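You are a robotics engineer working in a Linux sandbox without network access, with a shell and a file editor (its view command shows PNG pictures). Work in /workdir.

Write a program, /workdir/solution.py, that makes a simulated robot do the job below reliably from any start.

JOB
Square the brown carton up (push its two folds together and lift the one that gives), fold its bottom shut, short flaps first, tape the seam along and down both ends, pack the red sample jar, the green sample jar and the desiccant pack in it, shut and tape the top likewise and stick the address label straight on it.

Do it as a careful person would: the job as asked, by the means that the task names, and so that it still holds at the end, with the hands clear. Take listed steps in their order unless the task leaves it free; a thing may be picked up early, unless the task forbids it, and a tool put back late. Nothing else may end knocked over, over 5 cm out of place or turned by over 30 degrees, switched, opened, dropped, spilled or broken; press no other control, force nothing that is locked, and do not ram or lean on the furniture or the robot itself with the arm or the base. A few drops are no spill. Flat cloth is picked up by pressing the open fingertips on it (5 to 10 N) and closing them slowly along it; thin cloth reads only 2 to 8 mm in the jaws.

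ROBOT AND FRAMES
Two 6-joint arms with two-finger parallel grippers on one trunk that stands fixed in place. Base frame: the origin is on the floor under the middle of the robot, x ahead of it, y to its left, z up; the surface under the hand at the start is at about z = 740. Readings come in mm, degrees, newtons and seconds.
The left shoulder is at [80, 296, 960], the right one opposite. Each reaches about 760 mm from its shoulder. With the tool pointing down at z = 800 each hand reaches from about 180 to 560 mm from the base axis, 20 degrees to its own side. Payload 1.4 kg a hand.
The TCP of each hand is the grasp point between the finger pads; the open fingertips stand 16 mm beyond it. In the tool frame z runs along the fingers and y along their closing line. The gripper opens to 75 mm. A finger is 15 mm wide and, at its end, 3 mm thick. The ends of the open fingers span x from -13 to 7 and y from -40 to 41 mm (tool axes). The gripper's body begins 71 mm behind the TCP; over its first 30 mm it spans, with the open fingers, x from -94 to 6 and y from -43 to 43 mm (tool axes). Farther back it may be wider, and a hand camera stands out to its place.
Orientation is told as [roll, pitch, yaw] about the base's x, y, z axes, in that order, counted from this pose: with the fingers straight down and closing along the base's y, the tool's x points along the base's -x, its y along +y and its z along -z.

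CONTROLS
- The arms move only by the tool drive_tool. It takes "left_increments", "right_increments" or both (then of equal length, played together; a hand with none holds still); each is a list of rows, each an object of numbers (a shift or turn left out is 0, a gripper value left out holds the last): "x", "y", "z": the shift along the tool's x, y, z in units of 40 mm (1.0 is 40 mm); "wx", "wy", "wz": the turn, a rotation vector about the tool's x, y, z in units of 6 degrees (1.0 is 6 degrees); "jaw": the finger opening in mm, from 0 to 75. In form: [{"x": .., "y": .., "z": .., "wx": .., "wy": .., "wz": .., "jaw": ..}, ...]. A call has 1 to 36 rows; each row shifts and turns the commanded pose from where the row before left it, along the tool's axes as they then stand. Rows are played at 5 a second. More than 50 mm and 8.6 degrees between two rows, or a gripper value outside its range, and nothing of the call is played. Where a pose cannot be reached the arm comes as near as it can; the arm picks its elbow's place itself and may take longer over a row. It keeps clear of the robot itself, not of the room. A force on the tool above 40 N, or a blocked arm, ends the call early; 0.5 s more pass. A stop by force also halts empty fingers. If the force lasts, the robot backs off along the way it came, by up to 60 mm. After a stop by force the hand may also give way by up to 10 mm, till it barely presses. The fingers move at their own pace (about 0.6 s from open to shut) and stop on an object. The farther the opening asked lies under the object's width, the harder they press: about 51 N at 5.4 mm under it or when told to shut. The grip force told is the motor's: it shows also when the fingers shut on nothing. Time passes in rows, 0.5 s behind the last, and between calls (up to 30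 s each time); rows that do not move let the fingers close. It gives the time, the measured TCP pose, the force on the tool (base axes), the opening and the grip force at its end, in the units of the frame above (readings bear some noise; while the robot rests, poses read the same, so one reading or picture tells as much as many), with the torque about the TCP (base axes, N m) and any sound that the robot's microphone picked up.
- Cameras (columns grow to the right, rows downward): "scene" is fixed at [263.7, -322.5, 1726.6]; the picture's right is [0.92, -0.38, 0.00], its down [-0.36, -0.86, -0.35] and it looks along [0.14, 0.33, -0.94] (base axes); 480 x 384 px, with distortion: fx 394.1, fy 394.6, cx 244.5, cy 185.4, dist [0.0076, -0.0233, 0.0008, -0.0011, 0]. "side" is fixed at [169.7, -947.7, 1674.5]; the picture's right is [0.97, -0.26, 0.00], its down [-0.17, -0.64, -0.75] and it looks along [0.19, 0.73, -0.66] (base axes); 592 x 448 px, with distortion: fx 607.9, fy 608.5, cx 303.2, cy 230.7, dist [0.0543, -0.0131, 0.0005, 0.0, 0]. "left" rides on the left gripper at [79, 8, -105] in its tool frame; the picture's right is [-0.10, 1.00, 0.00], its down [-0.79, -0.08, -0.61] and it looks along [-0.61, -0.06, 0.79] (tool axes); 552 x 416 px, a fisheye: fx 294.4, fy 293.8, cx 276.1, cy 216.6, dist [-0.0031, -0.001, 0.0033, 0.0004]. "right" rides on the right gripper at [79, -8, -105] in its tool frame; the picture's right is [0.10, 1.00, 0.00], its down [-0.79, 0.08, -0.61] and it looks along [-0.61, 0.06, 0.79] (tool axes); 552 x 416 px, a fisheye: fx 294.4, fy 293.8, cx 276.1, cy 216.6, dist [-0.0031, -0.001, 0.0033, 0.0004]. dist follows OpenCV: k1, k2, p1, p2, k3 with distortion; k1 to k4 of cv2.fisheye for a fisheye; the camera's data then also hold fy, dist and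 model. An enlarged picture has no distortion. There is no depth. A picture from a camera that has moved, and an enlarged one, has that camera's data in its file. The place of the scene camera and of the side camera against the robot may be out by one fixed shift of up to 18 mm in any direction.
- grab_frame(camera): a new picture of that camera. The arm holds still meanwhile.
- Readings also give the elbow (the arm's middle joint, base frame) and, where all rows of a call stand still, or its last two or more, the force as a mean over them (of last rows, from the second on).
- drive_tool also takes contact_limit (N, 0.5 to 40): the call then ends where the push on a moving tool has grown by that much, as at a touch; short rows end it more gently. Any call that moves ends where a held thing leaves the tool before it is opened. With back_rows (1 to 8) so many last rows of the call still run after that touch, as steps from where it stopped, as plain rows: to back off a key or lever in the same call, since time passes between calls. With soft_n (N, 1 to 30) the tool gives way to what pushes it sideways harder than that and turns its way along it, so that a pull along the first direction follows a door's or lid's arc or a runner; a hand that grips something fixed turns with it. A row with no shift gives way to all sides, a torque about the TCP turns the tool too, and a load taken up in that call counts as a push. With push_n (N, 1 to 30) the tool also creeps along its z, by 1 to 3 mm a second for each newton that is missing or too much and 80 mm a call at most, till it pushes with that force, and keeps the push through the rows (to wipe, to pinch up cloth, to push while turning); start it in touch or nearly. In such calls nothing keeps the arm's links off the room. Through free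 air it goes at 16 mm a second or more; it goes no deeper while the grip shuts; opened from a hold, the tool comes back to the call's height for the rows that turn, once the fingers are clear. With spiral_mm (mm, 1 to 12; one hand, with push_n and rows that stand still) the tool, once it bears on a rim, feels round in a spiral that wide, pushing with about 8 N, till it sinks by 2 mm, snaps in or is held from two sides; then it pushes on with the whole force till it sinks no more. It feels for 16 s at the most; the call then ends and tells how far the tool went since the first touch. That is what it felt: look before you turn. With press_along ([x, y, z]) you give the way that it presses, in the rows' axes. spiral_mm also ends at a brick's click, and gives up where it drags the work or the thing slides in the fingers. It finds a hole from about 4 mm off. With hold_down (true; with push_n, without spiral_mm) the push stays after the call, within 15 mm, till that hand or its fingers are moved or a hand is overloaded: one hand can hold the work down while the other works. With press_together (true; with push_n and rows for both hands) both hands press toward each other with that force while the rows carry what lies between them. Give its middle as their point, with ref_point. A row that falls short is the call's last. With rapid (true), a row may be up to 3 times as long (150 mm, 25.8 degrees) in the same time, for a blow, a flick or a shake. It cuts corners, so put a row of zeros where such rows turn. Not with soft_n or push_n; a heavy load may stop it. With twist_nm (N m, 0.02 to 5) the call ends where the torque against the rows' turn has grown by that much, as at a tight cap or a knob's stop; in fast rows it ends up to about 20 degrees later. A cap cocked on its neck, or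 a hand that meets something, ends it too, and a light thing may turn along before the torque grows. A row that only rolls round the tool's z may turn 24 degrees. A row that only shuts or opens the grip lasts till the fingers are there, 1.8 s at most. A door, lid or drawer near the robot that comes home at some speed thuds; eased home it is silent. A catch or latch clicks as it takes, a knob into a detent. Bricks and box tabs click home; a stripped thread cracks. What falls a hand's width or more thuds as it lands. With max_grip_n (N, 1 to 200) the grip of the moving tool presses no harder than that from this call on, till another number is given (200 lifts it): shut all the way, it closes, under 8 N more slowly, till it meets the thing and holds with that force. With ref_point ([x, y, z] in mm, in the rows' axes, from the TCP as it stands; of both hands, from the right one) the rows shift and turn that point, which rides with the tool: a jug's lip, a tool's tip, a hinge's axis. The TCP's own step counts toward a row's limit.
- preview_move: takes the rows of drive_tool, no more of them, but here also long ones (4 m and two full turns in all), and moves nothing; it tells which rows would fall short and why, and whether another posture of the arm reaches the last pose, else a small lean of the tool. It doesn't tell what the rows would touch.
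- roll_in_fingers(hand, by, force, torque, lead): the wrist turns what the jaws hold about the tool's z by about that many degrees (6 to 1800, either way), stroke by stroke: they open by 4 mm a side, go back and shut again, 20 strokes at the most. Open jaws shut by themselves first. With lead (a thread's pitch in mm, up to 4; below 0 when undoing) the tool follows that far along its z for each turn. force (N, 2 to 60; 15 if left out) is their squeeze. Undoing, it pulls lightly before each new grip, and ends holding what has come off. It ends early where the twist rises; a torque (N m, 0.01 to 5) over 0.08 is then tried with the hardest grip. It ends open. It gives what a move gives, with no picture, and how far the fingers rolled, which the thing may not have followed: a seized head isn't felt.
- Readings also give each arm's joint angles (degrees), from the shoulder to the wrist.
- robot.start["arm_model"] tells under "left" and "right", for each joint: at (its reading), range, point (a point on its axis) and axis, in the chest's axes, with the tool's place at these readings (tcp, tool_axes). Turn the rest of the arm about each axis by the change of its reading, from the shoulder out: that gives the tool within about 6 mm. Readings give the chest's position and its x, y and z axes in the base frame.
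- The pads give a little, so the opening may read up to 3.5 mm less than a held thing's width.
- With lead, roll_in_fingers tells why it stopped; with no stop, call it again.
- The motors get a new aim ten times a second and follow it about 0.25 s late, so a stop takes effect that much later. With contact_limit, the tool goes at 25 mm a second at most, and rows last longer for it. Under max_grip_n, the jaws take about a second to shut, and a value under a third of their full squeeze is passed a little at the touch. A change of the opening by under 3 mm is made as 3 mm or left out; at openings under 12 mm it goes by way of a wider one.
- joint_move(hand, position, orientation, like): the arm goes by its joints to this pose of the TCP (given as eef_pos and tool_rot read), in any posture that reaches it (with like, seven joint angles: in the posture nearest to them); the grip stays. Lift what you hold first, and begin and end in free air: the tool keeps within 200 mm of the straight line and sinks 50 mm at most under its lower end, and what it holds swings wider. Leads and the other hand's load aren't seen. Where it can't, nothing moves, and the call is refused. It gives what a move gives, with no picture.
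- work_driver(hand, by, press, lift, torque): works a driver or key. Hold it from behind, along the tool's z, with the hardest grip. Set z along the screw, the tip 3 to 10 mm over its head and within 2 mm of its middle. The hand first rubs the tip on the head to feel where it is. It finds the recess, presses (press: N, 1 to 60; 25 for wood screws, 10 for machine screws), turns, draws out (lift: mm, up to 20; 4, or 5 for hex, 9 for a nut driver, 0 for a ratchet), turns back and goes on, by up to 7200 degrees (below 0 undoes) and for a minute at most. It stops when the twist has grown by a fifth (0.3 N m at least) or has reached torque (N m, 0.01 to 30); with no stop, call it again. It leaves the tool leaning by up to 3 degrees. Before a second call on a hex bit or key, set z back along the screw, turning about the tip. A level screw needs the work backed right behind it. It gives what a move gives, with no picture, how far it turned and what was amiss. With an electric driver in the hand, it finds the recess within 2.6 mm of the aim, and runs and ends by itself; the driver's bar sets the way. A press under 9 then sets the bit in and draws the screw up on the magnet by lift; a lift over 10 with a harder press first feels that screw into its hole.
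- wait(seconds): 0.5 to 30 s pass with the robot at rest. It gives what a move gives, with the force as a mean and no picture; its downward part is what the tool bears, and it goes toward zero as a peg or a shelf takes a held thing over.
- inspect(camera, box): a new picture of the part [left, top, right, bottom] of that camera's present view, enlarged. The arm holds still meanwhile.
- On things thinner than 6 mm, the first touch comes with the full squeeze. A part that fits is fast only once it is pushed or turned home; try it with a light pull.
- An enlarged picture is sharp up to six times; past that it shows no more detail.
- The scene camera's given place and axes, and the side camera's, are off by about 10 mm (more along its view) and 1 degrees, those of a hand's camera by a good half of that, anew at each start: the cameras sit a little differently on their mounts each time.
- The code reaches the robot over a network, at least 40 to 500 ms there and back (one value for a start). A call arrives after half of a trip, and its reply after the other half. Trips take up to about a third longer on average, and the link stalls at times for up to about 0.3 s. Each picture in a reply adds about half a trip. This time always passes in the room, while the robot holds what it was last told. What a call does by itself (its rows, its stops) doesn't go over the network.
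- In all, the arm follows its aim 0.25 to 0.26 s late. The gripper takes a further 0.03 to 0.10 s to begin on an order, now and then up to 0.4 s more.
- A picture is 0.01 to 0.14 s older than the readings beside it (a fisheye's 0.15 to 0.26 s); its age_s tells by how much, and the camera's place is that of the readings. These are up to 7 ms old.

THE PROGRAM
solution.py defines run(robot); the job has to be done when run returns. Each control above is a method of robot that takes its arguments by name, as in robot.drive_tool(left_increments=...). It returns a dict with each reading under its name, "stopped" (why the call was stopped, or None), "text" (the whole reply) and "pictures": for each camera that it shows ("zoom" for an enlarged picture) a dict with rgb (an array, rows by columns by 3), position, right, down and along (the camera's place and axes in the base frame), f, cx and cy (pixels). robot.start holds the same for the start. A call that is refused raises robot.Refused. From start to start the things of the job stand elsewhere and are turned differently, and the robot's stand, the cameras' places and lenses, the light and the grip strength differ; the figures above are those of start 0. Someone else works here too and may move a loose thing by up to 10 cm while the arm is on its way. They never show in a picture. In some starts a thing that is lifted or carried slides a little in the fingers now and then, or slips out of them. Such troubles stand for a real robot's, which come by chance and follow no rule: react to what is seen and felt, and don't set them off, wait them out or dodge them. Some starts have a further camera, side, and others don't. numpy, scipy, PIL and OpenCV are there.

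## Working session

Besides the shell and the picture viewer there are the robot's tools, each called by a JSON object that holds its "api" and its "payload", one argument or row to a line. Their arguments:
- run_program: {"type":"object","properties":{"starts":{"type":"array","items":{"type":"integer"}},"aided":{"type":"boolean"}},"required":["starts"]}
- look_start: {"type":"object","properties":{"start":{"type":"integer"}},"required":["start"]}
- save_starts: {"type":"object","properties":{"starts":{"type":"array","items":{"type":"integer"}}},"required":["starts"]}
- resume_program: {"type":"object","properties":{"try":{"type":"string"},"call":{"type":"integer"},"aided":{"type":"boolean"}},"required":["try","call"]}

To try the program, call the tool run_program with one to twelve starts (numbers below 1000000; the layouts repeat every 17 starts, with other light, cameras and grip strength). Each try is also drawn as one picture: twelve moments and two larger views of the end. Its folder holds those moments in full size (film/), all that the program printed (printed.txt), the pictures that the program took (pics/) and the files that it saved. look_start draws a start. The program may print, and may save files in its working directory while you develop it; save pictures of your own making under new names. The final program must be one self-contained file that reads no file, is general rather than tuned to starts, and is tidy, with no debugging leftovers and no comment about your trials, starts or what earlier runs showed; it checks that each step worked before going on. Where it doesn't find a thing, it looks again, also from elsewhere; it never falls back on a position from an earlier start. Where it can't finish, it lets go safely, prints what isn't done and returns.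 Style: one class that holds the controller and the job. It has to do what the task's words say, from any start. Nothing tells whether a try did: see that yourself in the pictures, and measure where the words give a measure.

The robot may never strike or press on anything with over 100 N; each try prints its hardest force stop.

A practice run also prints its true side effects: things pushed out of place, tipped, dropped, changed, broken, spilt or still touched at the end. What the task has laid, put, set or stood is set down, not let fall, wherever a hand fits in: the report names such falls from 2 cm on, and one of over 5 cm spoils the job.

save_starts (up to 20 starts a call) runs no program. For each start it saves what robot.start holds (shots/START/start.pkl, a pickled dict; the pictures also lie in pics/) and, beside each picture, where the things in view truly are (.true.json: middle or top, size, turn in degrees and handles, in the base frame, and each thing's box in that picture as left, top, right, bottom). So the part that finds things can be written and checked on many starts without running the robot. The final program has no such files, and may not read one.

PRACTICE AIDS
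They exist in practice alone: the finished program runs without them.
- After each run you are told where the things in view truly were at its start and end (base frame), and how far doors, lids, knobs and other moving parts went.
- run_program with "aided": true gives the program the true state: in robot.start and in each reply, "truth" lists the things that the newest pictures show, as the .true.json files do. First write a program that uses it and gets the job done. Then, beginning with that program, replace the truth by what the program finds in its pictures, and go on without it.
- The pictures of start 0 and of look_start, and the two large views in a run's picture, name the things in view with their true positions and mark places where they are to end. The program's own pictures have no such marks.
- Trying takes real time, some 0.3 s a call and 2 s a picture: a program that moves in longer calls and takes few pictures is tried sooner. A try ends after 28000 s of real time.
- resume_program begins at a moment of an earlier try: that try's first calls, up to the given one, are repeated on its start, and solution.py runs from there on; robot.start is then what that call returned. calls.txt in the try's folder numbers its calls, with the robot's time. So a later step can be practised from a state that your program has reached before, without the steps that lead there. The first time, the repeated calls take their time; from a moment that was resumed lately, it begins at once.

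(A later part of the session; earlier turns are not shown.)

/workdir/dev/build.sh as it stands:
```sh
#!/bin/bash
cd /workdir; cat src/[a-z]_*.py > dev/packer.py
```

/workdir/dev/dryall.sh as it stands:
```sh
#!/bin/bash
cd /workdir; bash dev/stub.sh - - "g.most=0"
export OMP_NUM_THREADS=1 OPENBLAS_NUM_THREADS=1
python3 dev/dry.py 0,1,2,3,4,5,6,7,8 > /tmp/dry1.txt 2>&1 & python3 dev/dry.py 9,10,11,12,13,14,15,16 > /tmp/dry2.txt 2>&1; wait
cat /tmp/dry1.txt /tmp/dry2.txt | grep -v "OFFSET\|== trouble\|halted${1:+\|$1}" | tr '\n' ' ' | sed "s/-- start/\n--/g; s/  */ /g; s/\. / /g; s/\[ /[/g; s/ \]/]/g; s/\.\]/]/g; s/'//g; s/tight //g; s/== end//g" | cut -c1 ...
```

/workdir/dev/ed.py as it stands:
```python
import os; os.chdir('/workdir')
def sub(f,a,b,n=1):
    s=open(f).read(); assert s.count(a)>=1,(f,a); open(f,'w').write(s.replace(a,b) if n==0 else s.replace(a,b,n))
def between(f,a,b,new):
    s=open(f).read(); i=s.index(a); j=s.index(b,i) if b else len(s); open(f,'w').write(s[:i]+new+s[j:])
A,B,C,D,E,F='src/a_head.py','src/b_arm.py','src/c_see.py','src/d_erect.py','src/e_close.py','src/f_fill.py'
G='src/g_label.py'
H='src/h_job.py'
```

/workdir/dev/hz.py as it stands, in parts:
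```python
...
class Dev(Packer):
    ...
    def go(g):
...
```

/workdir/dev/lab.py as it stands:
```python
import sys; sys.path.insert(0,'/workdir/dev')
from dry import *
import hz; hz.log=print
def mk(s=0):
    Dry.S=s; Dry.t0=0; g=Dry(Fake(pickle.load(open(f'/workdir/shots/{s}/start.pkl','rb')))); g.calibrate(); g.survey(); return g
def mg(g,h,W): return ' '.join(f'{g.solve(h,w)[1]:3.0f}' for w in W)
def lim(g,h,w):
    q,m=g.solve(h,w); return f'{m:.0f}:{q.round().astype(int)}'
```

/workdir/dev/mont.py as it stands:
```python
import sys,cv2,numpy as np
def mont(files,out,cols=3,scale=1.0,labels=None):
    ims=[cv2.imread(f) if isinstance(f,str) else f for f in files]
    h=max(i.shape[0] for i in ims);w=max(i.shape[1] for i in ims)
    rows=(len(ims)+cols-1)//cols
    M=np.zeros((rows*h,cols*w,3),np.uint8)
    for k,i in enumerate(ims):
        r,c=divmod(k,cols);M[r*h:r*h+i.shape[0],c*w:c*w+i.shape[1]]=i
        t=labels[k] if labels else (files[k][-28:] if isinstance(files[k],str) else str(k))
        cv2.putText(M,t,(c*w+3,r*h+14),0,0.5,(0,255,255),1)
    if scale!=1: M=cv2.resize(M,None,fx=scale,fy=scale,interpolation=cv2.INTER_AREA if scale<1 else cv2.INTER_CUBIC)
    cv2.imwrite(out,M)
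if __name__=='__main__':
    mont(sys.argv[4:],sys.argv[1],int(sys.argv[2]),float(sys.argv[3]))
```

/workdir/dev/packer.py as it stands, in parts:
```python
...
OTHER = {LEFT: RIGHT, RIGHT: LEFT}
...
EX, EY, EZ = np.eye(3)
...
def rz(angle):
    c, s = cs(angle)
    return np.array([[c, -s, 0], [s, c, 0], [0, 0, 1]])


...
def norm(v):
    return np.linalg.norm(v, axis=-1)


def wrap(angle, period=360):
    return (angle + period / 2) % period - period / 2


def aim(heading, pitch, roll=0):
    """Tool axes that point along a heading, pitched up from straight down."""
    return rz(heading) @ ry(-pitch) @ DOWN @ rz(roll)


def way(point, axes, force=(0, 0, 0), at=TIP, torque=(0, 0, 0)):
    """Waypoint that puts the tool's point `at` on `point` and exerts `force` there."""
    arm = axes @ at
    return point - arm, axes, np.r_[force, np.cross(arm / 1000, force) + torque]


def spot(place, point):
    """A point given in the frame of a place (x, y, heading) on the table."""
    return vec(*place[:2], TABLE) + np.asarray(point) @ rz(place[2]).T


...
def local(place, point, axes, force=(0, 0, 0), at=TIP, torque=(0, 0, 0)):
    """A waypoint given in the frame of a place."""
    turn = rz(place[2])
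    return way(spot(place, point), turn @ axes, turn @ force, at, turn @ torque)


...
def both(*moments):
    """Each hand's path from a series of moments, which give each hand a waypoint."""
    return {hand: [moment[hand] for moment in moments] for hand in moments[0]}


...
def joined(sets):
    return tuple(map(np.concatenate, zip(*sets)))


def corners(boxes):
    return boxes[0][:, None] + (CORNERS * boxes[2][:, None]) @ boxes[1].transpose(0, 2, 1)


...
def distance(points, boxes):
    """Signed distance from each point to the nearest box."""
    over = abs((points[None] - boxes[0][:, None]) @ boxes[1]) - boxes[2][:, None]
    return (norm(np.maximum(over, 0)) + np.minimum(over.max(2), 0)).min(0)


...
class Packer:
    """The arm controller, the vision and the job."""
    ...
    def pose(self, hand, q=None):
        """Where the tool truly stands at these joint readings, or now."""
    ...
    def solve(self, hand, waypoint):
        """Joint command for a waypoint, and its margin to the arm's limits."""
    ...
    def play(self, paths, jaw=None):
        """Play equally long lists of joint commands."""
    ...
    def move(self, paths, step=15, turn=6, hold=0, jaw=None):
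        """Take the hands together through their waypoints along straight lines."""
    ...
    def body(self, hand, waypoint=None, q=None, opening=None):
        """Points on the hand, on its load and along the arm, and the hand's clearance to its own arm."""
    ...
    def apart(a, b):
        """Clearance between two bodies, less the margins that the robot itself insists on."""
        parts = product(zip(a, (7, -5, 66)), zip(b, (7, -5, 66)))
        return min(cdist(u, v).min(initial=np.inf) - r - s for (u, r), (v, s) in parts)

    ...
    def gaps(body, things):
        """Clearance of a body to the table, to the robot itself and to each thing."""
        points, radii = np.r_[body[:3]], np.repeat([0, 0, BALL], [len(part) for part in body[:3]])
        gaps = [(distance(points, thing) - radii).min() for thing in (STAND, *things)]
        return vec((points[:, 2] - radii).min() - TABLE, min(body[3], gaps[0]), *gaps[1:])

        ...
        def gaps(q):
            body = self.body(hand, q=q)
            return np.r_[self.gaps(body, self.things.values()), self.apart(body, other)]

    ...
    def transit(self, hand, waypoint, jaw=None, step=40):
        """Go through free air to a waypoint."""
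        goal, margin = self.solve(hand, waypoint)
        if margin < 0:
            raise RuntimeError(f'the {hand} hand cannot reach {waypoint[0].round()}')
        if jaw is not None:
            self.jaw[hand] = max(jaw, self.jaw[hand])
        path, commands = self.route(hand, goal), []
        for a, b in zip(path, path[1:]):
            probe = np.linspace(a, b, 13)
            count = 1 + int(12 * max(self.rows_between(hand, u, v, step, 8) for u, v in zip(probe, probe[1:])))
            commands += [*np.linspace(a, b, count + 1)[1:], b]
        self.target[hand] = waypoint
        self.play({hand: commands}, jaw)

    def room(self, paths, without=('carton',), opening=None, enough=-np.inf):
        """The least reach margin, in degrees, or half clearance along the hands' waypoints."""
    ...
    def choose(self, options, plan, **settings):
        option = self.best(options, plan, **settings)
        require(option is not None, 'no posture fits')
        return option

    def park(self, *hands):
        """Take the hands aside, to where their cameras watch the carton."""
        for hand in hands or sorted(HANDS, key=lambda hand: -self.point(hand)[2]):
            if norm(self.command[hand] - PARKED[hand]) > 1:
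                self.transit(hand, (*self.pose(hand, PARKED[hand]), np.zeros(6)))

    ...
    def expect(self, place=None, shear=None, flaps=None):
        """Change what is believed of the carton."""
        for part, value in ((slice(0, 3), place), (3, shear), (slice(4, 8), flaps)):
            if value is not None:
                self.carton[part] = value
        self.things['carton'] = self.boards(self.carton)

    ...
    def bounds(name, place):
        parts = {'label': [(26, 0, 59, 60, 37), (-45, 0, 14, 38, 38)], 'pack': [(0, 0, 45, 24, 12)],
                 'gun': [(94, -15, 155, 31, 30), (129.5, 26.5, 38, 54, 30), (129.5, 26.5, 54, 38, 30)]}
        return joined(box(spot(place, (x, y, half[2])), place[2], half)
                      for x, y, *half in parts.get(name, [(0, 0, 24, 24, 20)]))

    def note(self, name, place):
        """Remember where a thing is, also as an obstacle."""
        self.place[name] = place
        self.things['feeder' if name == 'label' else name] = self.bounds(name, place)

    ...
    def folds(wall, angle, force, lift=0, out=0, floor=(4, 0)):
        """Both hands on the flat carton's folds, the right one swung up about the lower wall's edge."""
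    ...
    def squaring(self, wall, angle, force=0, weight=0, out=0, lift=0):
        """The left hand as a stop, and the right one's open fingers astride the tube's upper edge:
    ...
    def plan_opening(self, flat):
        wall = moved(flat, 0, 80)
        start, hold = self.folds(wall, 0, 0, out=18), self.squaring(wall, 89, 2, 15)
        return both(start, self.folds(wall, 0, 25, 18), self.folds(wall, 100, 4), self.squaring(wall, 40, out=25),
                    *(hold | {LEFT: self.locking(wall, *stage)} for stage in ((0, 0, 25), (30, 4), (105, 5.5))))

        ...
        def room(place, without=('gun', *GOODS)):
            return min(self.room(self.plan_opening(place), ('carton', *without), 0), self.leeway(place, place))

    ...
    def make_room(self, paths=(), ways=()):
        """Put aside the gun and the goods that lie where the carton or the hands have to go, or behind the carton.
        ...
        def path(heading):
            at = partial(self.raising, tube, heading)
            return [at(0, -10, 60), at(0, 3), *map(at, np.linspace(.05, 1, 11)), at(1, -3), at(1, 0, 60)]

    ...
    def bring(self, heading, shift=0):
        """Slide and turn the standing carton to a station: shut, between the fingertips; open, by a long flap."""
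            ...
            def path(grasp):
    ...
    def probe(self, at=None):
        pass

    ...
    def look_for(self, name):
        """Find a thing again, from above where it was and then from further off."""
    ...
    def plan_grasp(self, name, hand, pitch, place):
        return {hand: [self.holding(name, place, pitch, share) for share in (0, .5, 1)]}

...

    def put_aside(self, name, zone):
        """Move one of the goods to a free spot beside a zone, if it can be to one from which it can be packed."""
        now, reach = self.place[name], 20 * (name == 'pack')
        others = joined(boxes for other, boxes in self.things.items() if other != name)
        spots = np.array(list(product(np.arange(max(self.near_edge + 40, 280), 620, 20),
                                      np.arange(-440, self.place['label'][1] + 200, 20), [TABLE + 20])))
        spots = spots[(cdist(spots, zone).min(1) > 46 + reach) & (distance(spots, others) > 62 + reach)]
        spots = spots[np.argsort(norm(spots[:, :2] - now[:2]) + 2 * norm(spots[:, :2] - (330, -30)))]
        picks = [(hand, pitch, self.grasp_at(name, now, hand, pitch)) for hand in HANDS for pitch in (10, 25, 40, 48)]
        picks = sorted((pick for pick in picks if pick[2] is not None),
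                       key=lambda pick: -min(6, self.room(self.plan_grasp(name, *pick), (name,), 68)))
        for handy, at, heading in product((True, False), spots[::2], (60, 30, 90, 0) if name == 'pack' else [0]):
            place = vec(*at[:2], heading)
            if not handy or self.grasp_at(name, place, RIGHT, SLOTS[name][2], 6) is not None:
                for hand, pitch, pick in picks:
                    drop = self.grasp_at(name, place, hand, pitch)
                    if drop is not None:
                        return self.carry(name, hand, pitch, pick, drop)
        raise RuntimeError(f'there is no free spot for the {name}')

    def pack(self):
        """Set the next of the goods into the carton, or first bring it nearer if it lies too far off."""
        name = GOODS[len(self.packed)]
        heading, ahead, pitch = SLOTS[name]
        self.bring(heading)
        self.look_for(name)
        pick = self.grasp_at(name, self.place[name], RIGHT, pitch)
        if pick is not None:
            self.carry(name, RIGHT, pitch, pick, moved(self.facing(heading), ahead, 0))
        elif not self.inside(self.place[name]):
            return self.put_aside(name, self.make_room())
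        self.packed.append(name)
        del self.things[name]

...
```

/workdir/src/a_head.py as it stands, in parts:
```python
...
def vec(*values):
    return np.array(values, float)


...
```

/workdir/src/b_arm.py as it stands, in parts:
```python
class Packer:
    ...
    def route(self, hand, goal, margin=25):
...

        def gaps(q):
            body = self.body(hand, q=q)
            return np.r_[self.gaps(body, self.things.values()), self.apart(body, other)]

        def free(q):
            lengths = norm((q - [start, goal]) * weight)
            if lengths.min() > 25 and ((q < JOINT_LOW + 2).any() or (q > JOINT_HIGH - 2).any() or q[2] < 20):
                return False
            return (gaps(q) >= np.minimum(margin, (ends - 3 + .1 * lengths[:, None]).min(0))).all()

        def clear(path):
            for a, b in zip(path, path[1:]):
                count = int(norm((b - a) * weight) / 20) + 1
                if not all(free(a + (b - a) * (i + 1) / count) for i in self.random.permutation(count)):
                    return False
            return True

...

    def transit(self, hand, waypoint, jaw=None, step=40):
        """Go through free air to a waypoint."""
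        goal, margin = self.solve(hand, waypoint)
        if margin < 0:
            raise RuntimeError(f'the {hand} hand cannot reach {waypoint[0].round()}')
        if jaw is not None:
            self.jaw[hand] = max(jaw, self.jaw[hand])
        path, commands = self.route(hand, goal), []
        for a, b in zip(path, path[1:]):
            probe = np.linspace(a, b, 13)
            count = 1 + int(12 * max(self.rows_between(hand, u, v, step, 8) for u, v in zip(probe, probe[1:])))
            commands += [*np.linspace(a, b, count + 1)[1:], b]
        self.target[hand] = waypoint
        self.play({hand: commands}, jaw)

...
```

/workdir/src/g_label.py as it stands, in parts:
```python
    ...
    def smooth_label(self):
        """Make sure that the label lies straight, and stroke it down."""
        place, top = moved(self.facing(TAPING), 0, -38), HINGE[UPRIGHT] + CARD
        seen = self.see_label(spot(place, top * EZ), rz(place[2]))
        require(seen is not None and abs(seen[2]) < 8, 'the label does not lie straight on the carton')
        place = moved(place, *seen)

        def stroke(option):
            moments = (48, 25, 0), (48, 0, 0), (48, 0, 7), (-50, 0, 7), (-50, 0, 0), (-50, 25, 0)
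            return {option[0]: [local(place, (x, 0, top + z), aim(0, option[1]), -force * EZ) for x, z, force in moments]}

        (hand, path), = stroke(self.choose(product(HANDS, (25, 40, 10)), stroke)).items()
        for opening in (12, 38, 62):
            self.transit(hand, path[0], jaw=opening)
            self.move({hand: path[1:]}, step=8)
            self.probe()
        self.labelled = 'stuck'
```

```bash
cd /workdir && cat > /tmp/t.py <<'E'
import sys; sys.path.insert(0,'/workdir/dev')
from lab import *
g=mk(7); g.stance=UPRIGHT; g.carton=np.r_[g.stations[90],90,0,0,0,0]; g.expect(); g.park()
for n in('red','green'): del g.things[n]
print(g.stations)
now=g.place['pack']
for hand in HANDS:
  for pitch in (0,10,25,40):
    for hd in (now[2],wrap(now[2]+180)):
        p=g.plan_grasp('pack',hand,pitch,vec(*now[:2],hd))[hand]
        names=[n for n in g.things if n!='pack']
        print(hand,pitch,round(hd),lim(g,hand,p[0]),dict(zip(['t','self']+names,g.gaps(g.body(hand,p[0],opening=68),[g.things[n] for n in names]).round().astype(int).tolist())))
E
python3 /tmp/t.py; python3 dev/mont.py /tmp/m.png 2 1.4 shots/7/pics/*scene.png shots/10/pics/*scene.png
```

```text
{90: array([ 455., -230.,   90.]), -35: array([ 455., -160.,  -35.])}
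left 0 97 -8:[ 29  59  65  55  90 126] {'t': 5, 'self': 58, 'wall': 238, 'placard': 119, 'feeder': -13, 'gun': 445, 'carton': 36}
left 0 -83 23:[ 33  67  48  64  90 -50] {'t': 5, 'self': 58, 'wall': 239, 'placard': 117, 'feeder': -12, 'gun': 478, 'carton': 68}
left 10 97 -11:[ 32  66  50  70  98 129] {'t': 4, 'self': 58, 'wall': 239, 'placard': 119, 'feeder': -13, 'gun': 426, 'carton': 15}
left 10 -83 38:[ 31  59  64  50  82 -52] {'t': 4, 'self': 58, 'wall': 238, 'placard': 123, 'feeder': -11, 'gun': 488, 'carton': 77}
left 25 97 -18:[ 36  85  14  98 108 135] {'t': 2, 'self': 58, 'wall': 240, 'placard': 129, 'feeder': -14, 'gun': 410, 'carton': 2}
left 25 -83 55:[ 26  51  81  33  69 -54] {'t': 4, 'self': 58, 'wall': 237, 'placard': 124, 'feeder': -11, 'gun': 508, 'carton': 97}
left 40 97 -63:[ 39  87  14 109 117 143] {'t': 3, 'self': 58, 'wall': 241, 'placard': 156, 'feeder': 15, 'gun': 428, 'carton': 17}
left 40 -83 54:[ 22  47  93  17  56 -54] {'t': 4, 'self': 58, 'wall': 235, 'placard': 122, 'feeder': -10, 'gun': 533, 'carton': 120}
right 0 97 -23:[ 41  84  14  81  90 -56] {'t': 3, 'self': 58, 'wall': 458, 'placard': 135, 'feeder': -10, 'gun': 387, 'carton': 21}
right 0 -83 -2:[ 37  81  21  77  90 120] {'t': 5, 'self': 58, 'wall': 410, 'placard': 117, 'feeder': -12, 'gun': 386, 'carton': 48}
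right 10 97 -6:[ 38  84  14  76  81 -58] {'t': 4, 'self': 58, 'wall': 452, 'placard': 119, 'feeder': -13, 'gun': 386, 'carton': 15}
right 10 -83 -22:[ 39  84  14  87  98 123] {'t': 2, 'self': 58, 'wall': 404, 'placard': 137, 'feeder': -12, 'gun': 387, 'carton': 51}
right 25 97 30:[ 34  65  53  49  68 -61] {'t': 4, 'self': 58, 'wall': 471, 'placard': 116, 'feeder': -13, 'gun': 385, 'carton': 0}
right 25 -83 -59:[ 43  85  14  96 110 129] {'t': 0, 'self': 58, 'wall': 407, 'placard': 161, 'feeder': 16, 'gun': 388, 'carton': 56}
right 40 97 48:[ 30  59  68  33  54 -61] {'t': 4, 'self': 58, 'wall': 495, 'placard': 113, 'feeder': -14, 'gun': 383, 'carton': -1}
right 40 -83 -100:[ 47  87  14 106 120 137] {'t': 1, 'self': 58, 'wall': 424, 'placard': 184, 'feeder': 45, 'gun': 389, 'carton': 51}
```

View /tmp/m.png

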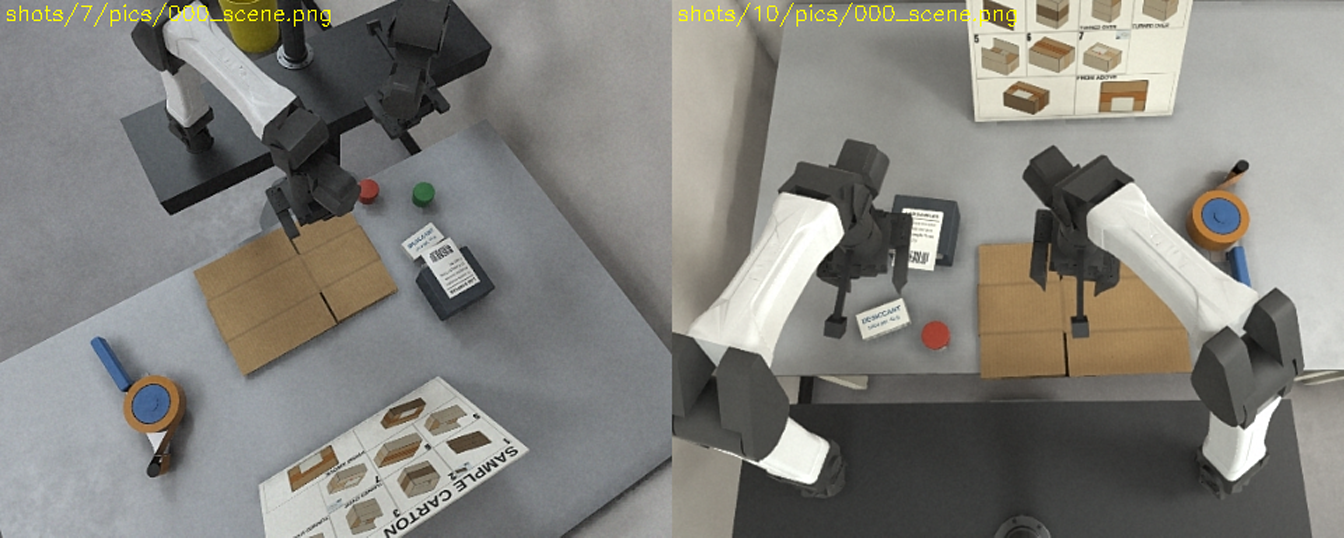

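```bash
cd /workdir && cat > /tmp/t.py <<'E'
import sys; sys.path.insert(0,'/workdir/dev')
from lab import *
g=mk(7); g.stance=UPRIGHT; g.carton=np.r_[g.stations[90],90,0,0,0,0]; g.expect(); g.park()
for n in('red','green'): del g.things[n]
now=g.place['pack']
for hand in HANDS:
  for pitch in (-20,-30,-36):
    for hd in (now[2],wrap(now[2]+180)):
      for off in (17,30):
        p=local(vec(*now[:2],hd),(off,0,19),aim(0,pitch),at=(-4,0,2))
        names=[n for n in g.things if n!='pack']
        print(hand,pitch,round(hd),off,lim(g,hand,p),dict(zip(['t','self']+names,g.gaps(g.body(hand,p,opening=68),[g.things[n] for n in names]).round().astype(int).tolist())))
E
python3 /tmp/t.py | grep -v ' -[0-9]*:\['
```

```text
left -20 97 30 2:[ 18  48  92  29  72 116] {'t': 4, 'self': 58, 'wall': 234, 'placard': 124, 'feeder': -4, 'gun': 534, 'carton': 121}
left -30 97 17 1:[ 17  50  96  20  63 117] {'t': 5, 'self': 58, 'wall': 234, 'placard': 117, 'feeder': -8, 'gun': 545, 'carton': 131}
left -30 97 30 3:[ 15  49  97  21  62 115] {'t': 5, 'self': 58, 'wall': 233, 'placard': 119, 'feeder': -4, 'gun': 557, 'carton': 144}
left -36 97 17 1:[ 15  50  98  15  57 117] {'t': 1, 'self': 58, 'wall': 233, 'placard': 115, 'feeder': -8, 'gun': 559, 'carton': 145}
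left -36 97 30 3:[ 14  50 100  15  57 115] {'t': 1, 'self': 58, 'wall': 233, 'placard': 116, 'feeder': -4, 'gun': 572, 'carton': 158}
right -20 -83 17 6:[ 28  62  65  45  71 112] {'t': 4, 'self': 58, 'wall': 483, 'placard': 99, 'feeder': -14, 'gun': 383, 'carton': 1}
right -20 -83 30 8:[ 26  61  67  44  71 110] {'t': 4, 'self': 58, 'wall': 496, 'placard': 98, 'feeder': -14, 'gun': 382, 'carton': -12}
right -30 -83 17 7:[ 25  62  71  37  62 111] {'t': 5, 'self': 58, 'wall': 505, 'placard': 91, 'feeder': -14, 'gun': 382, 'carton': -24}
right -30 -83 30 9:[ 24  61  72  37  61 109] {'t': 5, 'self': 58, 'wall': 518, 'placard': 90, 'feeder': -14, 'gun': 379, 'carton': -36}
right -36 -83 17 8:[ 24  62  73  32  56 110] {'t': 1, 'self': 58, 'wall': 519, 'placard': 87, 'feeder': -14, 'gun': 377, 'carton': -38}
right -36 -83 30 9:[ 22  62  74  32  55 109] {'t': 1, 'self': 58, 'wall': 532, 'placard': 86, 'feeder': -14, 'gun': 364, 'carton': -39}
```

```bash
cd /workdir && python3 - <<'E'
import sys; sys.path.insert(0,'/workdir/dev')
from ed import *
sub(F,"""        picks = sorted((pick for pick in picks if pick[2] is not None),
                       key=lambda pick: -min(6, self.room(self.plan_grasp(name, *pick), (name,), 68)))
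""","""        picks = sorted((pick for pick in picks if pick[2] is not None),
                       key=lambda pick: -min(6, self.room(self.plan_grasp(name, *pick), (name,), 68)))
        if not picks:
            return self.draw_out(name, others)
""")
sub(F,"""    def put_aside(self, name, zone):
""","""    def rub(self, start, end, force, postures, opening, without):
        \"\"\"Press the fingertips on one point and draw them to another.\"\"\"
        def stroke(option):
            moments = (start, 35, 0), (start, 0, 0), (start, 0, force), (end, 0, force), (end, 0, 0), (end, 35, 0)
            return {option[0]: [way(point + up * EZ, aim(*option[1]), -push * EZ) for point, up, push in moments]}

        (hand, path), = stroke(self.choose(product(HANDS, postures), stroke, without=without, opening=opening)).items()
        self.park(OTHER[hand])
        self.transit(hand, path[0], jaw=opening)
        self.move({hand: path[1:]}, step=8)

    def draw_out(self, name, others):
        \"\"\"Drag a thing away from the others, so that the fingers fit round it.\"\"\"
        now, top = self.place[name], 2 * self.things[name][2][0, 2] * EZ
        goal = max((now + rz(heading) @ (45, 0, 0) for heading in range(0, 360, 30)),
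                   key=lambda place: distance(corners(self.bounds(name, place))[0], others).min())
        self.rub(spot(now, top), spot(goal, top), 5, product(range(-90, 121, 30), (10, 0)), 0, (name,))
        self.note(name, goal)

    def put_aside(self, name, zone):
""")
between(G,"""
        def stroke(option):
            moments = (48, 25, 0)""","""        self.labelled = 'stuck'""","""        for opening in (12, 38, 62):
            self.rub(spot(place, (48, 0, top)), spot(place, (-50, 0, top)), 7,
                     [(place[2], pitch) for pitch in (25, 40)], opening, ('carton',))
            self.probe()
""")
sub(C,"""                    if pass_never""","",0) if False else None
sub(B,"""        self.target[hand] = waypoint
        self.play({hand: commands}, jaw)""","""        self.target[hand] = waypoint
        self.play({hand: commands}, jaw)""")
E
tail -15 src/g_label.py
cat > /tmp/t.py <<'E'
import sys; sys.path.insert(0,'/workdir/dev')
from lab import *
g=mk(10); 
def route(hand,goal,margin=25):
    try: return Packer.route(g,hand,goal,margin)
    except RuntimeError:
        other=joined(g.body(OTHER[hand],q=q)[:3] for q in (None,g.command[OTHER[hand]])); a=g.command[hand]
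        print(['t','self',*g.things,'other'])
        for f in np.linspace(0,1,11):
            q=a+(goal-a)*f; b=g.body(hand,q=q); print(q.round(),np.r_[g.gaps(b,g.things.values()),g.apart(b,other)].round(),g.pose(hand,q)[0].round())
        raise
g.route=route; g.most=0; g.go()
E
bash dev/build.sh; python3 /tmp/t.py
```

```text
        self.labelled = 'laid'
        self.move({LEFT: [lay(-80, 18), lay(-140, 60)]}, step=8)
        self.move({RIGHT: [pin(0), pin(40)]})

    def smooth_label(self):
        """Make sure that the label lies straight, and stroke it down."""
        place, top = moved(self.facing(TAPING), 0, -38), HINGE[UPRIGHT] + CARD
        seen = self.see_label(spot(place, top * EZ), rz(place[2]))
        require(seen is not None and abs(seen[2]) < 8, 'the label does not lie straight on the carton')
        place = moved(place, *seen)
        for opening in (12, 38, 62):
            self.rub(spot(place, (48, 0, top)), spot(place, (-50, 0, top)), 7,
                     [(place[2], pitch) for pitch in (25, 40)], opening, ('carton',))
            self.probe()
        self.labelled = 'stuck'
 gun [ 378. -419.    2.] [ 480. -579.   25.]
 drag [ 346.8 -118.     2. ] [ 430. -215.    0.]
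  OFFSET open_tube 1140 left 50 117 117
  OFFSET open_tube 1140 right 68 138 138
['t', 'self', 'wall', 'placard', 'feeder', 'red', 'green', 'pack', 'carton', 'gun', 'other']
[ 29.  26. 120.  -5.  70.  27.] [ 70.  58. 238. 218.  52.  68. 192. 132.  37. 489. 210.] [402.  29. 825.]
[ 30.  26. 124. -10.  69.  16.] [ 57.  58. 238. 228.  44.  39. 184. 101.  36. 490. 202.] [393.  29. 811.]
[ 31.  27. 127. -16.  67.   4.] [ 46.  58. 238. 241.  38.  18. 178.  74.  28. 487. 192.] [385.  30. 799.]
[ 32.  27. 130. -21.  66.  -7.] [ 36.  58. 238. 255.  36.   4. 175.  49.  20. 488. 185.] [378.  31. 789.]
[ 33.  28. 134. -26.  64. -19.] [ 29.  58. 239. 268.  37.  -7. 155.  34.  15. 494. 183.] [372.  31. 781.]
[ 34.  29. 137. -32.  63. -31.] [ 20.  58. 239. 273.  41.  -4. 138.  30.  14. 497. 189.] [366.  30. 776.]
[ 35.  29. 140. -37.  61. -42.] [ 13.  58. 239. 277.  30.  10. 125.  22.  15. 503. 191.] [359.  28. 773.]
[ 36.  30. 144. -43.  60. -54.] [ 11.  58. 240. 266.  14.  13. 120.  25.  19. 504. 197.] [352.  26. 773.]
[ 37.  30. 147. -48.  58. -66.] [ 16.  58. 240. 258.   6.  22. 122.  34.  19. 506. 209.] [343.  23. 776.]
[ 38.  31. 150. -54.  56. -77.] [ 28.  56. 240. 257.   3.  20. 132.  47.  22. 508. 220.] [333.  20. 781.]
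[ 39.  32. 154. -59.  55. -89.] [ 38.  42. 240. 265.  19.  20. 136.  65.  19. 511. 219.] [321.  16. 789.]
#38 TROUBLE no free way for the left hand lock_tube:1170 transit:500 route:5 route:491
halted
== end call 38 t=107 cpu=11
```

```bash
cd /workdir && python3 - <<'E'
import sys; sys.path.insert(0,'/workdir/dev')
from ed import *
between(B,"""        def clear(path):
            for a, b in zip(path, path[1:]):""","""    def transit(self""","""        def length(a, b):
            return norm((b - a) * weight)

        def clear(a, b):
            count = int(length(a, b) / 20) + 1
            return all(free(a + (b - a) * (i + 1) / count) for i in self.random.permutation(count))

        def shortened(path):
            skip = next(k for k in range(len(path) - 1, 0, -1) if k == 1 or clear(path[0], path[k]))
            return [path[0], path[-1]] if skip == len(path) - 1 else [path[0], *shortened(path[skip:])]

        ends = np.array([gaps(start), gaps(goal)])
        if clear(start, goal):
            return [start, goal]
        trees, found = ([[start]], [[goal]]), []
        for k in range(3000):
            spread = self.random.uniform(15, 75 + k / 6) / weight
            lure = start + (goal - start) * self.random.random() + self.random.normal(size=6) * spread
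            branch = min(trees[k % 2], key=lambda path: length(path[-1], lure))
            q = branch[-1] + (lure - branch[-1]) * min(1, self.random.uniform(40, 400) / length(branch[-1], lure))
            if free(q) and clear(branch[-1], q):
                trees[k % 2].append([*branch, q])
                other_end = min(trees[1 - k % 2], key=lambda path: length(path[-1], q))
                if clear(q, other_end[-1]):
                    found.append(shortened([*branch, q, *other_end[::-1]][::1 - k % 2 * 2]))
            if len(found) > 5 or found and k > 150:
                return min(found, key=lambda path: sum(map(length, path, path[1:])))
        raise RuntimeError(f'no free way for the {hand} hand')

""")
sub(B,"""            lengths = norm((q - [start, goal]) * weight)
""","""            lengths = length(q, vec(start, goal))
""")
sub(B,"""        def length(a, b):
            return norm((b - a) * weight)

""","")
sub(B,"""        def gaps(q):
            body = self.body(hand, q=q)""","""        def length(a, b):
            return norm((b - a) * weight)

        def gaps(q):
            body = self.body(hand, q=q)""")
sub(D,"""        return both(start, self.folds(wall, 0, 25, 18), self.folds(wall, 100, 4), self.squaring(wall, 40, out=25),
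""","""        return both(start, self.folds(wall, 0, 25, 18), self.folds(wall, 100, 4), self.folds(wall, 35, 0, 20, 25),
                    self.squaring(wall, 40, out=25),
""")
E
sed -n '/def route/,/def transit/p' src/b_arm.py; time bash dev/dryall.sh " drag"
```

```text
    def route(self, hand, goal, margin=25):
        """Joint waypoints of a free path; near its ends it may be as tight as they are."""
        other = joined(self.body(OTHER[hand], q=q)[:3] for q in (None, self.command[OTHER[hand]]))
        start, weight = self.command[hand], vec(8, 8, 6, 4, 3, 2)

        def length(a, b):
            return norm((b - a) * weight)

        def gaps(q):
            body = self.body(hand, q=q)
            return np.r_[self.gaps(body, self.things.values()), self.apart(body, other)]

        def free(q):
            lengths = length(q, vec(start, goal))
            if lengths.min() > 25 and ((q < JOINT_LOW + 2).any() or (q > JOINT_HIGH - 2).any() or q[2] < 20):
                return False
            return (gaps(q) >= np.minimum(margin, (ends - 3 + .1 * lengths[:, None]).min(0))).all()

        def clear(a, b):
            count = int(length(a, b) / 20) + 1
            return all(free(a + (b - a) * (i + 1) / count) for i in self.random.permutation(count))

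        def shortened(path):
            skip = next(k for k in range(len(path) - 1, 0, -1) if k == 1 or clear(path[0], path[k]))
            return [path[0], path[-1]] if skip == len(path) - 1 else [path[0], *shortened(path[skip:])]

        ends = np.array([gaps(start), gaps(goal)])
        if clear(start, goal):
            return [start, goal]
        trees, found = ([[start]], [[goal]]), []
        for k in range(3000):
            spread = self.random.uniform(15, 75 + k / 6) / weight
            lure = start + (goal - start) * self.random.random() + self.random.normal(size=6) * spread
            branch = min(trees[k % 2], key=lambda path: length(path[-1], lure))
            q = branch[-1] + (lure - branch[-1]) * min(1, self.random.uniform(40, 400) / length(branch[-1], lure))
            if free(q) and clear(branch[-1], q):
                trees[k % 2].append([*branch, q])
                other_end = min(trees[1 - k % 2], key=lambda path: length(path[-1], q))
                if clear(q, other_end[-1]):
                    found.append(shortened([*branch, q, *other_end[::-1]][::1 - k % 2 * 2]))
            if len(found) > 5 or found and k > 150:
                return min(found, key=lambda path: sum(map(length, path, path[1:])))
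        raise RuntimeError(f'no free way for the {hand} hand')

    def transit(self, hand, waypoint, jaw=None, step=40):

-- 0 gun [347 -519 10] [380 -599 25] roll_flap 1300 {hh: -2} roll_flap 1302 {hh: -10} fold_far 1321 {hh: -10} roll_quarter 1535 {r:reach: 4} roll_quarter 1535 {r:reach: 3} carry red r45 [515 -169] carry green l40 [337 40] carry green r10 [468 -138] carry pack l25 [317 40] carry pack r30 [455 -98] roll_flap 1300 {hh: 4} roll_flap 1302 {hh: -2} fold_far 1321 {hh: -2} gun [380 -599 25] [347 -519 10] The carton is packed, taped and labelled  call 304 t=944 cpu=24 
-- 1 carry red l10 [342 300] carry pack l10 [502 280] roll_flap 1300 {hh: -2} roll_flap 1302 {hh: -10} fold_far 1321 {hh: -10} gun [454.4 -568 10] [480 -608 35] roll_quarter 1535 {r:reach: 4} roll_quarter 1535 {r:reach: 3} carry red r45 [515 -169] carry 1592 {ha: -1} carry green l10 [322 20] carry green r10 [468 -138] carry pack l10 [322 40] carry pack r30 [455 -148] roll_flap 1300 {hh: 4} roll_flap 1302 {hh: -2} fold_far 1321 {hh: -2} gun [480 -608 35] [454.4 -568 10] The carton is packed, taped and labelled  call 329 t=1021 cpu=22 
-- 2 carry green l10 [472 140] carry pack l25 [372 240] roll_flap 1300 {hh: -2} roll_flap 1302 {hh: -10} fold_far 1321 {hh: -10} gun [508 -616 25] [482.5 -616 35] roll_quarter 1535 {r:reach: 4} roll_quarter 1535 {r:reach: 3} carry red l25 [372 60] carry red r45 [515 -169] carry green l10 [372 60] carry green r10 [468 -138] carry pack r30 [455 -98] roll_flap 1300 {hh: 4} roll_flap 1302 {hh: -2} fold_far 1321 {hh: -2} gun [482.5 -616 35] [508 -616 25] The carton is packed, taped and labelled  call 321 t=976 cpu=21 
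-- 3 gun [329 -522 0] [340 -682 25] carry pack l10 [360 180] roll_flap 1300 {hh: -2} roll_flap 1302 {hh: -10} fold_far 1321 {hh: -10} roll_quarter 1535 {r:reach: 4} roll_quarter 1535 {r:reach: 3} carry red r45 [515 -169] carry green l10 [320 20] carry green r10 [468 -138] carry pack r30 [455 -168] roll_flap 1300 {hh: 4} roll_flap 1302 {hh: -2} fold_far 1321 {hh: -2} gun [340 -682 25] [329 -522 0] The carton is packed, taped and labelled  call 311 t=980 cpu=28 
-- 4 carry green l10 [378 260] carry pack l10 [498 260] roll_flap 1300 {hh: -2} roll_flap 1302 {hh: -10} fold_far 1321 {hh: -10} gun [450.8 -539.7 10] [468.4 -579.7 35] roll_quarter 1535 {r:reach: 4} roll_quarter 1535 {r:reach: 3} carry red r45 [515 -169] carry green l10 [378 100] carry green r10 [468 -138] carry pack l10 [378 80] carry pack r30 [455 -138] roll_flap 1300 {hh: 4} roll_flap 1302 {hh: -2} fold_far 1321 {hh: -2} gun [468.4 -579.7 35] [450.8 -539.7 10] The carton is packed, taped and labelled  call 328 t=998 cpu=23 
-- 5 carry green l10 [432 160] roll_flap 1300 {hh: -2} roll_flap 1302 {hh: -10} fold_far 1321 {hh: -10} gun [397 -569 10] [420 -609 35] roll_quarter 1535 {r:reach: 4} roll_quarter 1535 {r:reach: 3} carry red l10 [312 20] carry red r45 [515 -169] carry green l10 [312 20] carry green r10 [468 -138] carry pack r30 [455 -138] roll_flap 1300 {hh: 4} roll_flap 1302 {hh: -2} fold_far 1321 {hh: -2} gun [420 -609 35] [397 -569 10] The carton is packed, taped and labelled  call 312 t=965 cpu=23 
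-- 6 carry red l10 [446 240] open_tube 1156 {l:pack: -2} roll_flap 1300 {hh: -2} roll_flap 1302 {hh: -10} fold_far 1321 {hh: -10} gun [477.5 -559.1 10] [480 -599.1 35] roll_quarter 1535 {r:reach: 4} roll_quarter 1535 {r:reach: 3} carry red r45 [515 -169] carry green l10 [306 0] carry green r10 [468 -138] carry pack l10 [306 20] carry pack r30 [455 -148] roll_flap 1300 {hh: 4} roll_flap 1302 {hh: -2} fold_far 1321 {hh: -2} gun [480 -599.1 35] [477.5 -559.1 10] The carton is packed, taped and labelled  call 312 t=966 cpu=23 
-- 7 carry red l10 [315 160] carry green l10 [415 140] roll_flap 1300 {hh: -2} roll_flap 1302 {hh: -10} fold_far 1321 {hh: -10} gun [358 -624 10] [380 -664 35] roll_quarter 1532 {r:reach: 3} roll_quarter 1535 {r:reach: 3} roll_quarter 1532 {r:reach: 3} roll_quarter 1535 {r:reach: 3} carry red r45 [515 -199] carry green l10 [315 0] carry green r10 [468 -168] rub 1612 {l:pack: 0} carry pack l40 [315 0] carry pack l10 [315 0] carry pack r30 [455 -168] roll_flap 1300 {hh: 4} roll_flap 1302 {hh: -2, l:feeder: 3} fold_far 1321 {hh: -2, l:feeder: 2} overbend 1306 {l:feeder: 2} overbend 1307 {l:feeder: 2} gun [380 -664 35] [358 -624 10] The carton is packed, taped and labelled  call 335 t=1014 cpu=22 
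-- 8 carry green r25 [560 -420] carry pack l10 [340 240] roll_flap 1300 {hh: -2} roll_flap 1302 {hh: -10} fold_far 1321 {hh: -10} gun [333.4 -544.5 10] [360 -584.5 35] roll_quarter 1535 {r:reach: 4} roll_quarter 1535 {r:reach: 3} carry red l10 [320 20] carry red r45 [515 -169] carry green r10 [468 -138] carry 1592 {r:gun: -2} carry pack r30 [455 -128] roll_flap 1300 {hh: 4} roll_flap 1302 {hh: -2} fold_far 1321 {hh: -2} gun [360 -584.5 35] [333.4 -544.5 10] The carton is packed, taped and labelled  call 317 t=986 cpu=22 
-- 9 carry red l10 [373 240] carry pack l10 [553 240] roll_flap 1300 {hh: -2} roll_flap 1302 {hh: -10} fold_far 1321 {hh: -10} gun [431 -647.7 10] [442.9 -667.7 25] roll_quarter 1535 {r:reach: 4} roll_quarter 1535 {r:reach: 3} carry red r45 [515 -169] carry green l10 [373 60] carry green r10 [468 -138] carry pack l10 [373 80] carry pack r30 [455 -168] roll_flap 1300 {hh: 4} roll_flap 1302 {hh: -2} fold_far 1321 {hh: -2} gun [442.9 -667.7 25] [431 -647.7 10] The carton is packed, taped and labelled  call 328 t=1015 cpu=22 
-- 10 gun [378 -419 2] [480 -579 25] #38 TROUBLE no free way for the left hand lock_tube:1178 transit:507 route:498  call 38 t=107 cpu=14 
-- 11 carry red l10 [467 140] carry green l10 [367 200] roll_flap 1300 {hh: -2} roll_flap 1302 {hh: -10} fold_far 1321 {hh: -10} gun [447 -569 10] [476.9 -609 35] roll_quarter 1535 {r:reach: 4} roll_quarter 1535 {r:reach: 3} carry red r45 [515 -169] carry green l10 [367 60] carry green r10 [468 -138] carry pack l10 [367 80] carry pack r30 [455 -98] roll_flap 1300 {hh: 4} roll_flap 1302 {hh: -2} fold_far 1321 {hh: -2} gun [476.9 -609 35] [447 -569 10] The carton is packed, taped and labelled  call 321 t=974 cpu=21 
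-- 12 gun [384 -557 15] [400.9 -617 25] carry green l10 [471 160] carry pack l40 [551 240] roll_flap 1300 {hh: -2} roll_flap 1302 {hh: -10} fold_far 1321 {hh: -10} roll_quarter 1535 {r:reach: 4} roll_quarter 1527 {r:reach: 4} roll_quarter 1535 {r:reach: 4} carry red r45 [515 -179] carry green l10 [351 60] carry green r10 [468 -148] carry pack l10 [371 60] carry pack r30 [455 -168] roll_flap 1300 {hh: 4} roll_flap 1302 {hh: -2} fold_far 1321 {hh: -2} gun [400.9 -617 25] [384 -557 15] The carton is packed, taped and labelled  call 342 t=1071 cpu=30 
-- 13 carry red r48 [492 160] carry green l10 [412 220] carry pack l25 [612 200] roll_flap 1300 {hh: -2} roll_flap 1302 {hh: -10} fold_far 1321 {hh: -10} gun [447 -669 10] [441.5 -669 25] roll_quarter 1535 {r:reach: 4} roll_quarter 1535 {r:reach: 3} carry red r45 [515 -169] carry green r40 [492 -420] carry green r10 [468 -138] carry pack l25 [412 80] carry pack r30 [455 -168] roll_flap 1300 {hh: 4} roll_flap 1302 {hh: -2} fold_far 1321 {hh: -2} gun [441.5 -669 25] [447 -669 10] The carton is packed, taped and labelled  call 339 t=1055 cpu=25 
-- 14 carry red l10 [521 160] roll_flap 1300 {hh: -2} roll_flap 1302 {hh: -10} fold_far 1321 {hh: -10} gun [426.1 -483.8 10] [451 -543.8 35] roll_quarter 1535 {r:reach: 4} roll_quarter 1535 {r:reach: 3} carry red r45 [515 -169] carry green l10 [381 80] carry green r10 [468 -138] carry pack l10 [381 80] carry pack r30 [455 -98] roll_flap 1300 {hh: 4} roll_flap 1302 {hh: -2} fold_far 1321 {hh: -2} gun [451 -543.8 35] [426.1 -483.8 10] The carton is packed, taped and labelled  call 311 t=953 cpu=21 
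-- 15 carry red l10 [340 200] carry pack r25 [320 -440] roll_flap 1300 {hh: -2} roll_flap 1302 {hh: -10} fold_far 1321 {hh: -10} gun [394.7 -538.3 10] [420 -578.3 35] roll_quarter 1535 {r:reach: 4} roll_quarter 1535 {r:reach: 3} carry red r45 [515 -169] carry green l40 [320 20] carry green r10 [468 -138] carry pack r30 [455 -98] roll_flap 1300 {hh: 4} roll_flap 1302 {hh: -2} fold_far 1321 {hh: -2} gun [420 -578.3 35] [394.7 -538.3 10] The carton is packed, taped and labelled  call 311 t=959 cpu=24 
-- 16 carry red l10 [366 260] roll_flap 1300 {hh: -2} roll_flap 1302 {hh: -10} fold_far 1321 {hh: -10} gun [447 -619 10] [455.5 -659 25] roll_quarter 1535 {r:reach: 4} roll_quarter 1535 {r:reach: 3} carry red r45 [515 -169] carry green l10 [366 60] carry green r10 [468 -138] carry pack l48 [386 80] carry pack r30 [455 -138] roll_flap 1300 {hh: 4} roll_flap 1302 {hh: -2} fold_far 1321 {hh: -2} gun [455.5 -659 25] [447 -619 10] The carton is packed, taped and labelled  call 313 t=972 cpu=23 
real	3m28.872s
user	6m28.064s
sys	0m0.260s
```

```bash
cd /workdir && python3 - <<'E'
import sys; sys.path.insert(0,'/workdir/dev')
from ed import *
sub(F,"""        self.bring(heading)
        self.look_for(name)
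""","""        self.bring(heading)
        zone = self.make_room()
        self.look_for(name)
""")
sub(F,"return self.put_aside(name, self.make_room())","return self.put_aside(name, zone)")
E
cat > /tmp/t.py <<'E'
import sys; sys.path.insert(0,'/workdir/dev')
from lab import *
g=mk(10); 
def route(hand,goal,margin=25):
    try: return Packer.route(g,hand,goal,margin)
    except RuntimeError:
        other=joined(g.body(OTHER[hand],q=q)[:3] for q in (None,g.command[OTHER[hand]])); a=g.command[hand]
        print(['t','self',*g.things,'other'],g.carton)
        p,R=g.pose(hand,goal)
        for d in (EZ,-R[:,2],EZ-R[:,2]):
          for f in np.linspace(0,120,5):
            q,m=g.solve(hand,(p+d*f,R,np.zeros(6))); b=g.body(hand,q=q); print(q.round(),round(m),np.r_[g.gaps(b,g.things.values()),g.apart(b,other)].round(),g.pose(hand,q)[0].round())
        raise
g.route=route; g.most=0; g.go()
E
bash dev/build.sh; python3 /tmp/t.py
```

```text
 gun [ 378. -419.    2.] [ 480. -579.   25.]
 drag [ 346.8 -118.     2. ] [ 430. -215.    0.]
  OFFSET open_tube 1148 left 50 117 117
  OFFSET open_tube 1148 right 68 138 138
['t', 'self', 'wall', 'placard', 'feeder', 'red', 'green', 'pack', 'carton', 'gun', 'other'] [ 430.  -138.5    0.    90.     0.     0.     0.     0. ]
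[ 39.  32. 154. -59.  55. -89.] 21 [ 38.  42. 240. 265.  19.  20. 136.  65.  19. 511. 219.] [321.  16. 789.]
[ 39.  22. 154. -49.  55. -89.] 21 [ 68.  42. 240. 278.  23.  44. 144.  85.  19. 511. 212.] [321.  16. 819.]
[ 39.  12. 154. -39.  55. -89.] 21 [ 98.  51. 240. 291.  37.  70. 156. 110.  19. 513. 207.] [321.  16. 849.]
[ 39.   4. 152. -29.  55. -89.] 23 [128.  58. 240. 303.  63.  98. 174. 136.  19. 516. 202.] [321.  16. 879.]
[ 39.  -3. 149. -19.  55. -89.] 26 [158.  58. 232. 316.  91. 127. 194. 162.  20. 521. 200.] [321.  16. 909.]
[ 39.  32. 154. -59.  55. -89.] 21 [ 38.  42. 240. 265.  19.  20. 136.  65.  19. 511. 219.] [321.  16. 789.]
[ 34.  25. 158. -55.  52. -92.] 17 [ 53.  37. 239. 276.  19.  20. 121.  58.  44. 536. 240.] [317.  42. 804.]
[ 29.  17. 162. -47.  48. -96.] 13 [ 68.  33. 238. 286.  32.  35. 112.  58.  70. 561. 263.] [312.  67. 819.]
[  24.    8.  164.  -37.   44. -102.] 11 [ 83.  33. 236. 297.  42.  48. 111.  65.  95. 587. 285.] [308.  93. 834.]
[  17.   -1.  165.  -22.   40. -109.] 9 [ 98.  35. 232. 309.  55.  60. 111.  81. 121. 613. 307.] [303. 119. 849.]
[ 39.  32. 154. -59.  55. -89.] 21 [ 38.  42. 240. 265.  19.  20. 136.  65.  19. 511. 219.] [321.  16. 789.]
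[ 34.  14. 158. -44.  52. -92.] 17 [ 83.  42. 239. 288.  28.  50. 133.  85.  44. 537. 235.] [317.  42. 834.]
[ 29.  -4. 158. -23.  48. -96.] 17 [128.  58. 228. 311.  66.  95. 149. 114.  70. 566. 252.] [312.  67. 879.]
[  24.  -19.  154.   -0.   44. -102.] 16 [173.  58. 202. 335. 111. 137. 172. 155.  98. 598. 277.] [308.  93. 924.]
[  17.  -27.  147.   22.   40. -109.] 9 [178.  58. 198. 359. 156. 178. 205. 200. 138. 633. 308.] [303. 119. 969.]
#38 TROUBLE no free way for the left hand lock_tube:1178 transit:507 route:5 route:498
halted
== end call 38 t=107 cpu=14
```

```bash
cd /workdir && cat > /tmp/t.py <<'E'
import sys; sys.path.insert(0,'/workdir/dev')
from lab import *
g=mk(10); 
def route(hand,goal,margin=25):
    try: return Packer.route(g,hand,goal,margin)
    except RuntimeError as e:
        L=e.__traceback__.tb_next.tb_frame.f_locals; print([len(t) for t in L['trees']],L['ends'].round())
        p,R=g.pose(hand,goal); q=g.solve(hand,(p+(EZ-R[:,2])*30,R,np.zeros(6)))[0]
        for f in np.linspace(0,1,9): x=goal+(q-goal)*f; print(L['gaps'](x).round(),L['free'](x))
        raise
g.route=route; g.most=0; g.go()
E
python3 /tmp/t.py
```

```text
 gun [ 378. -419.    2.] [ 480. -579.   25.]
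 drag [ 346.8 -118.     2. ] [ 430. -215.    0.]
  OFFSET open_tube 1148 left 50 117 117
  OFFSET open_tube 1148 right 68 138 138
[250, 1] [[ 70.  58. 238. 218.  52.  68. 192. 132.  37. 489. 210.]
 [ 38.  42. 240. 265.  19.  20. 136.  65.  19. 511. 219.]]
[ 38.  42. 240. 265.  19.  20. 136.  65.  19. 511. 219.] True
[ 44.  42. 240. 268.  22.  26. 135.  67.  21. 513. 220.] True
[ 50.  42. 240. 270.  20.  27. 134.  68.  24. 516. 221.] True
[ 56.  42. 240. 273.  19.  29. 133.  71.  28. 519. 223.] False
[ 61.  41. 240. 276.  19.  32. 132.  73.  31. 522. 225.] False
[ 67.  41. 240. 279.  20.  36. 132.  76.  34. 526. 227.] False
[ 72.  41. 240. 282.  21.  40. 132.  79.  37. 529. 230.] False
[ 78.  42. 239. 285.  24.  45. 132.  82.  41. 533. 232.] False
[ 83.  42. 239. 288.  28.  50. 133.  85.  44. 537. 235.] True
#38 TROUBLE no free way for the left hand lock_tube:1178 transit:507 route:5 route:498
halted
== end call 38 t=107 cpu=15
```

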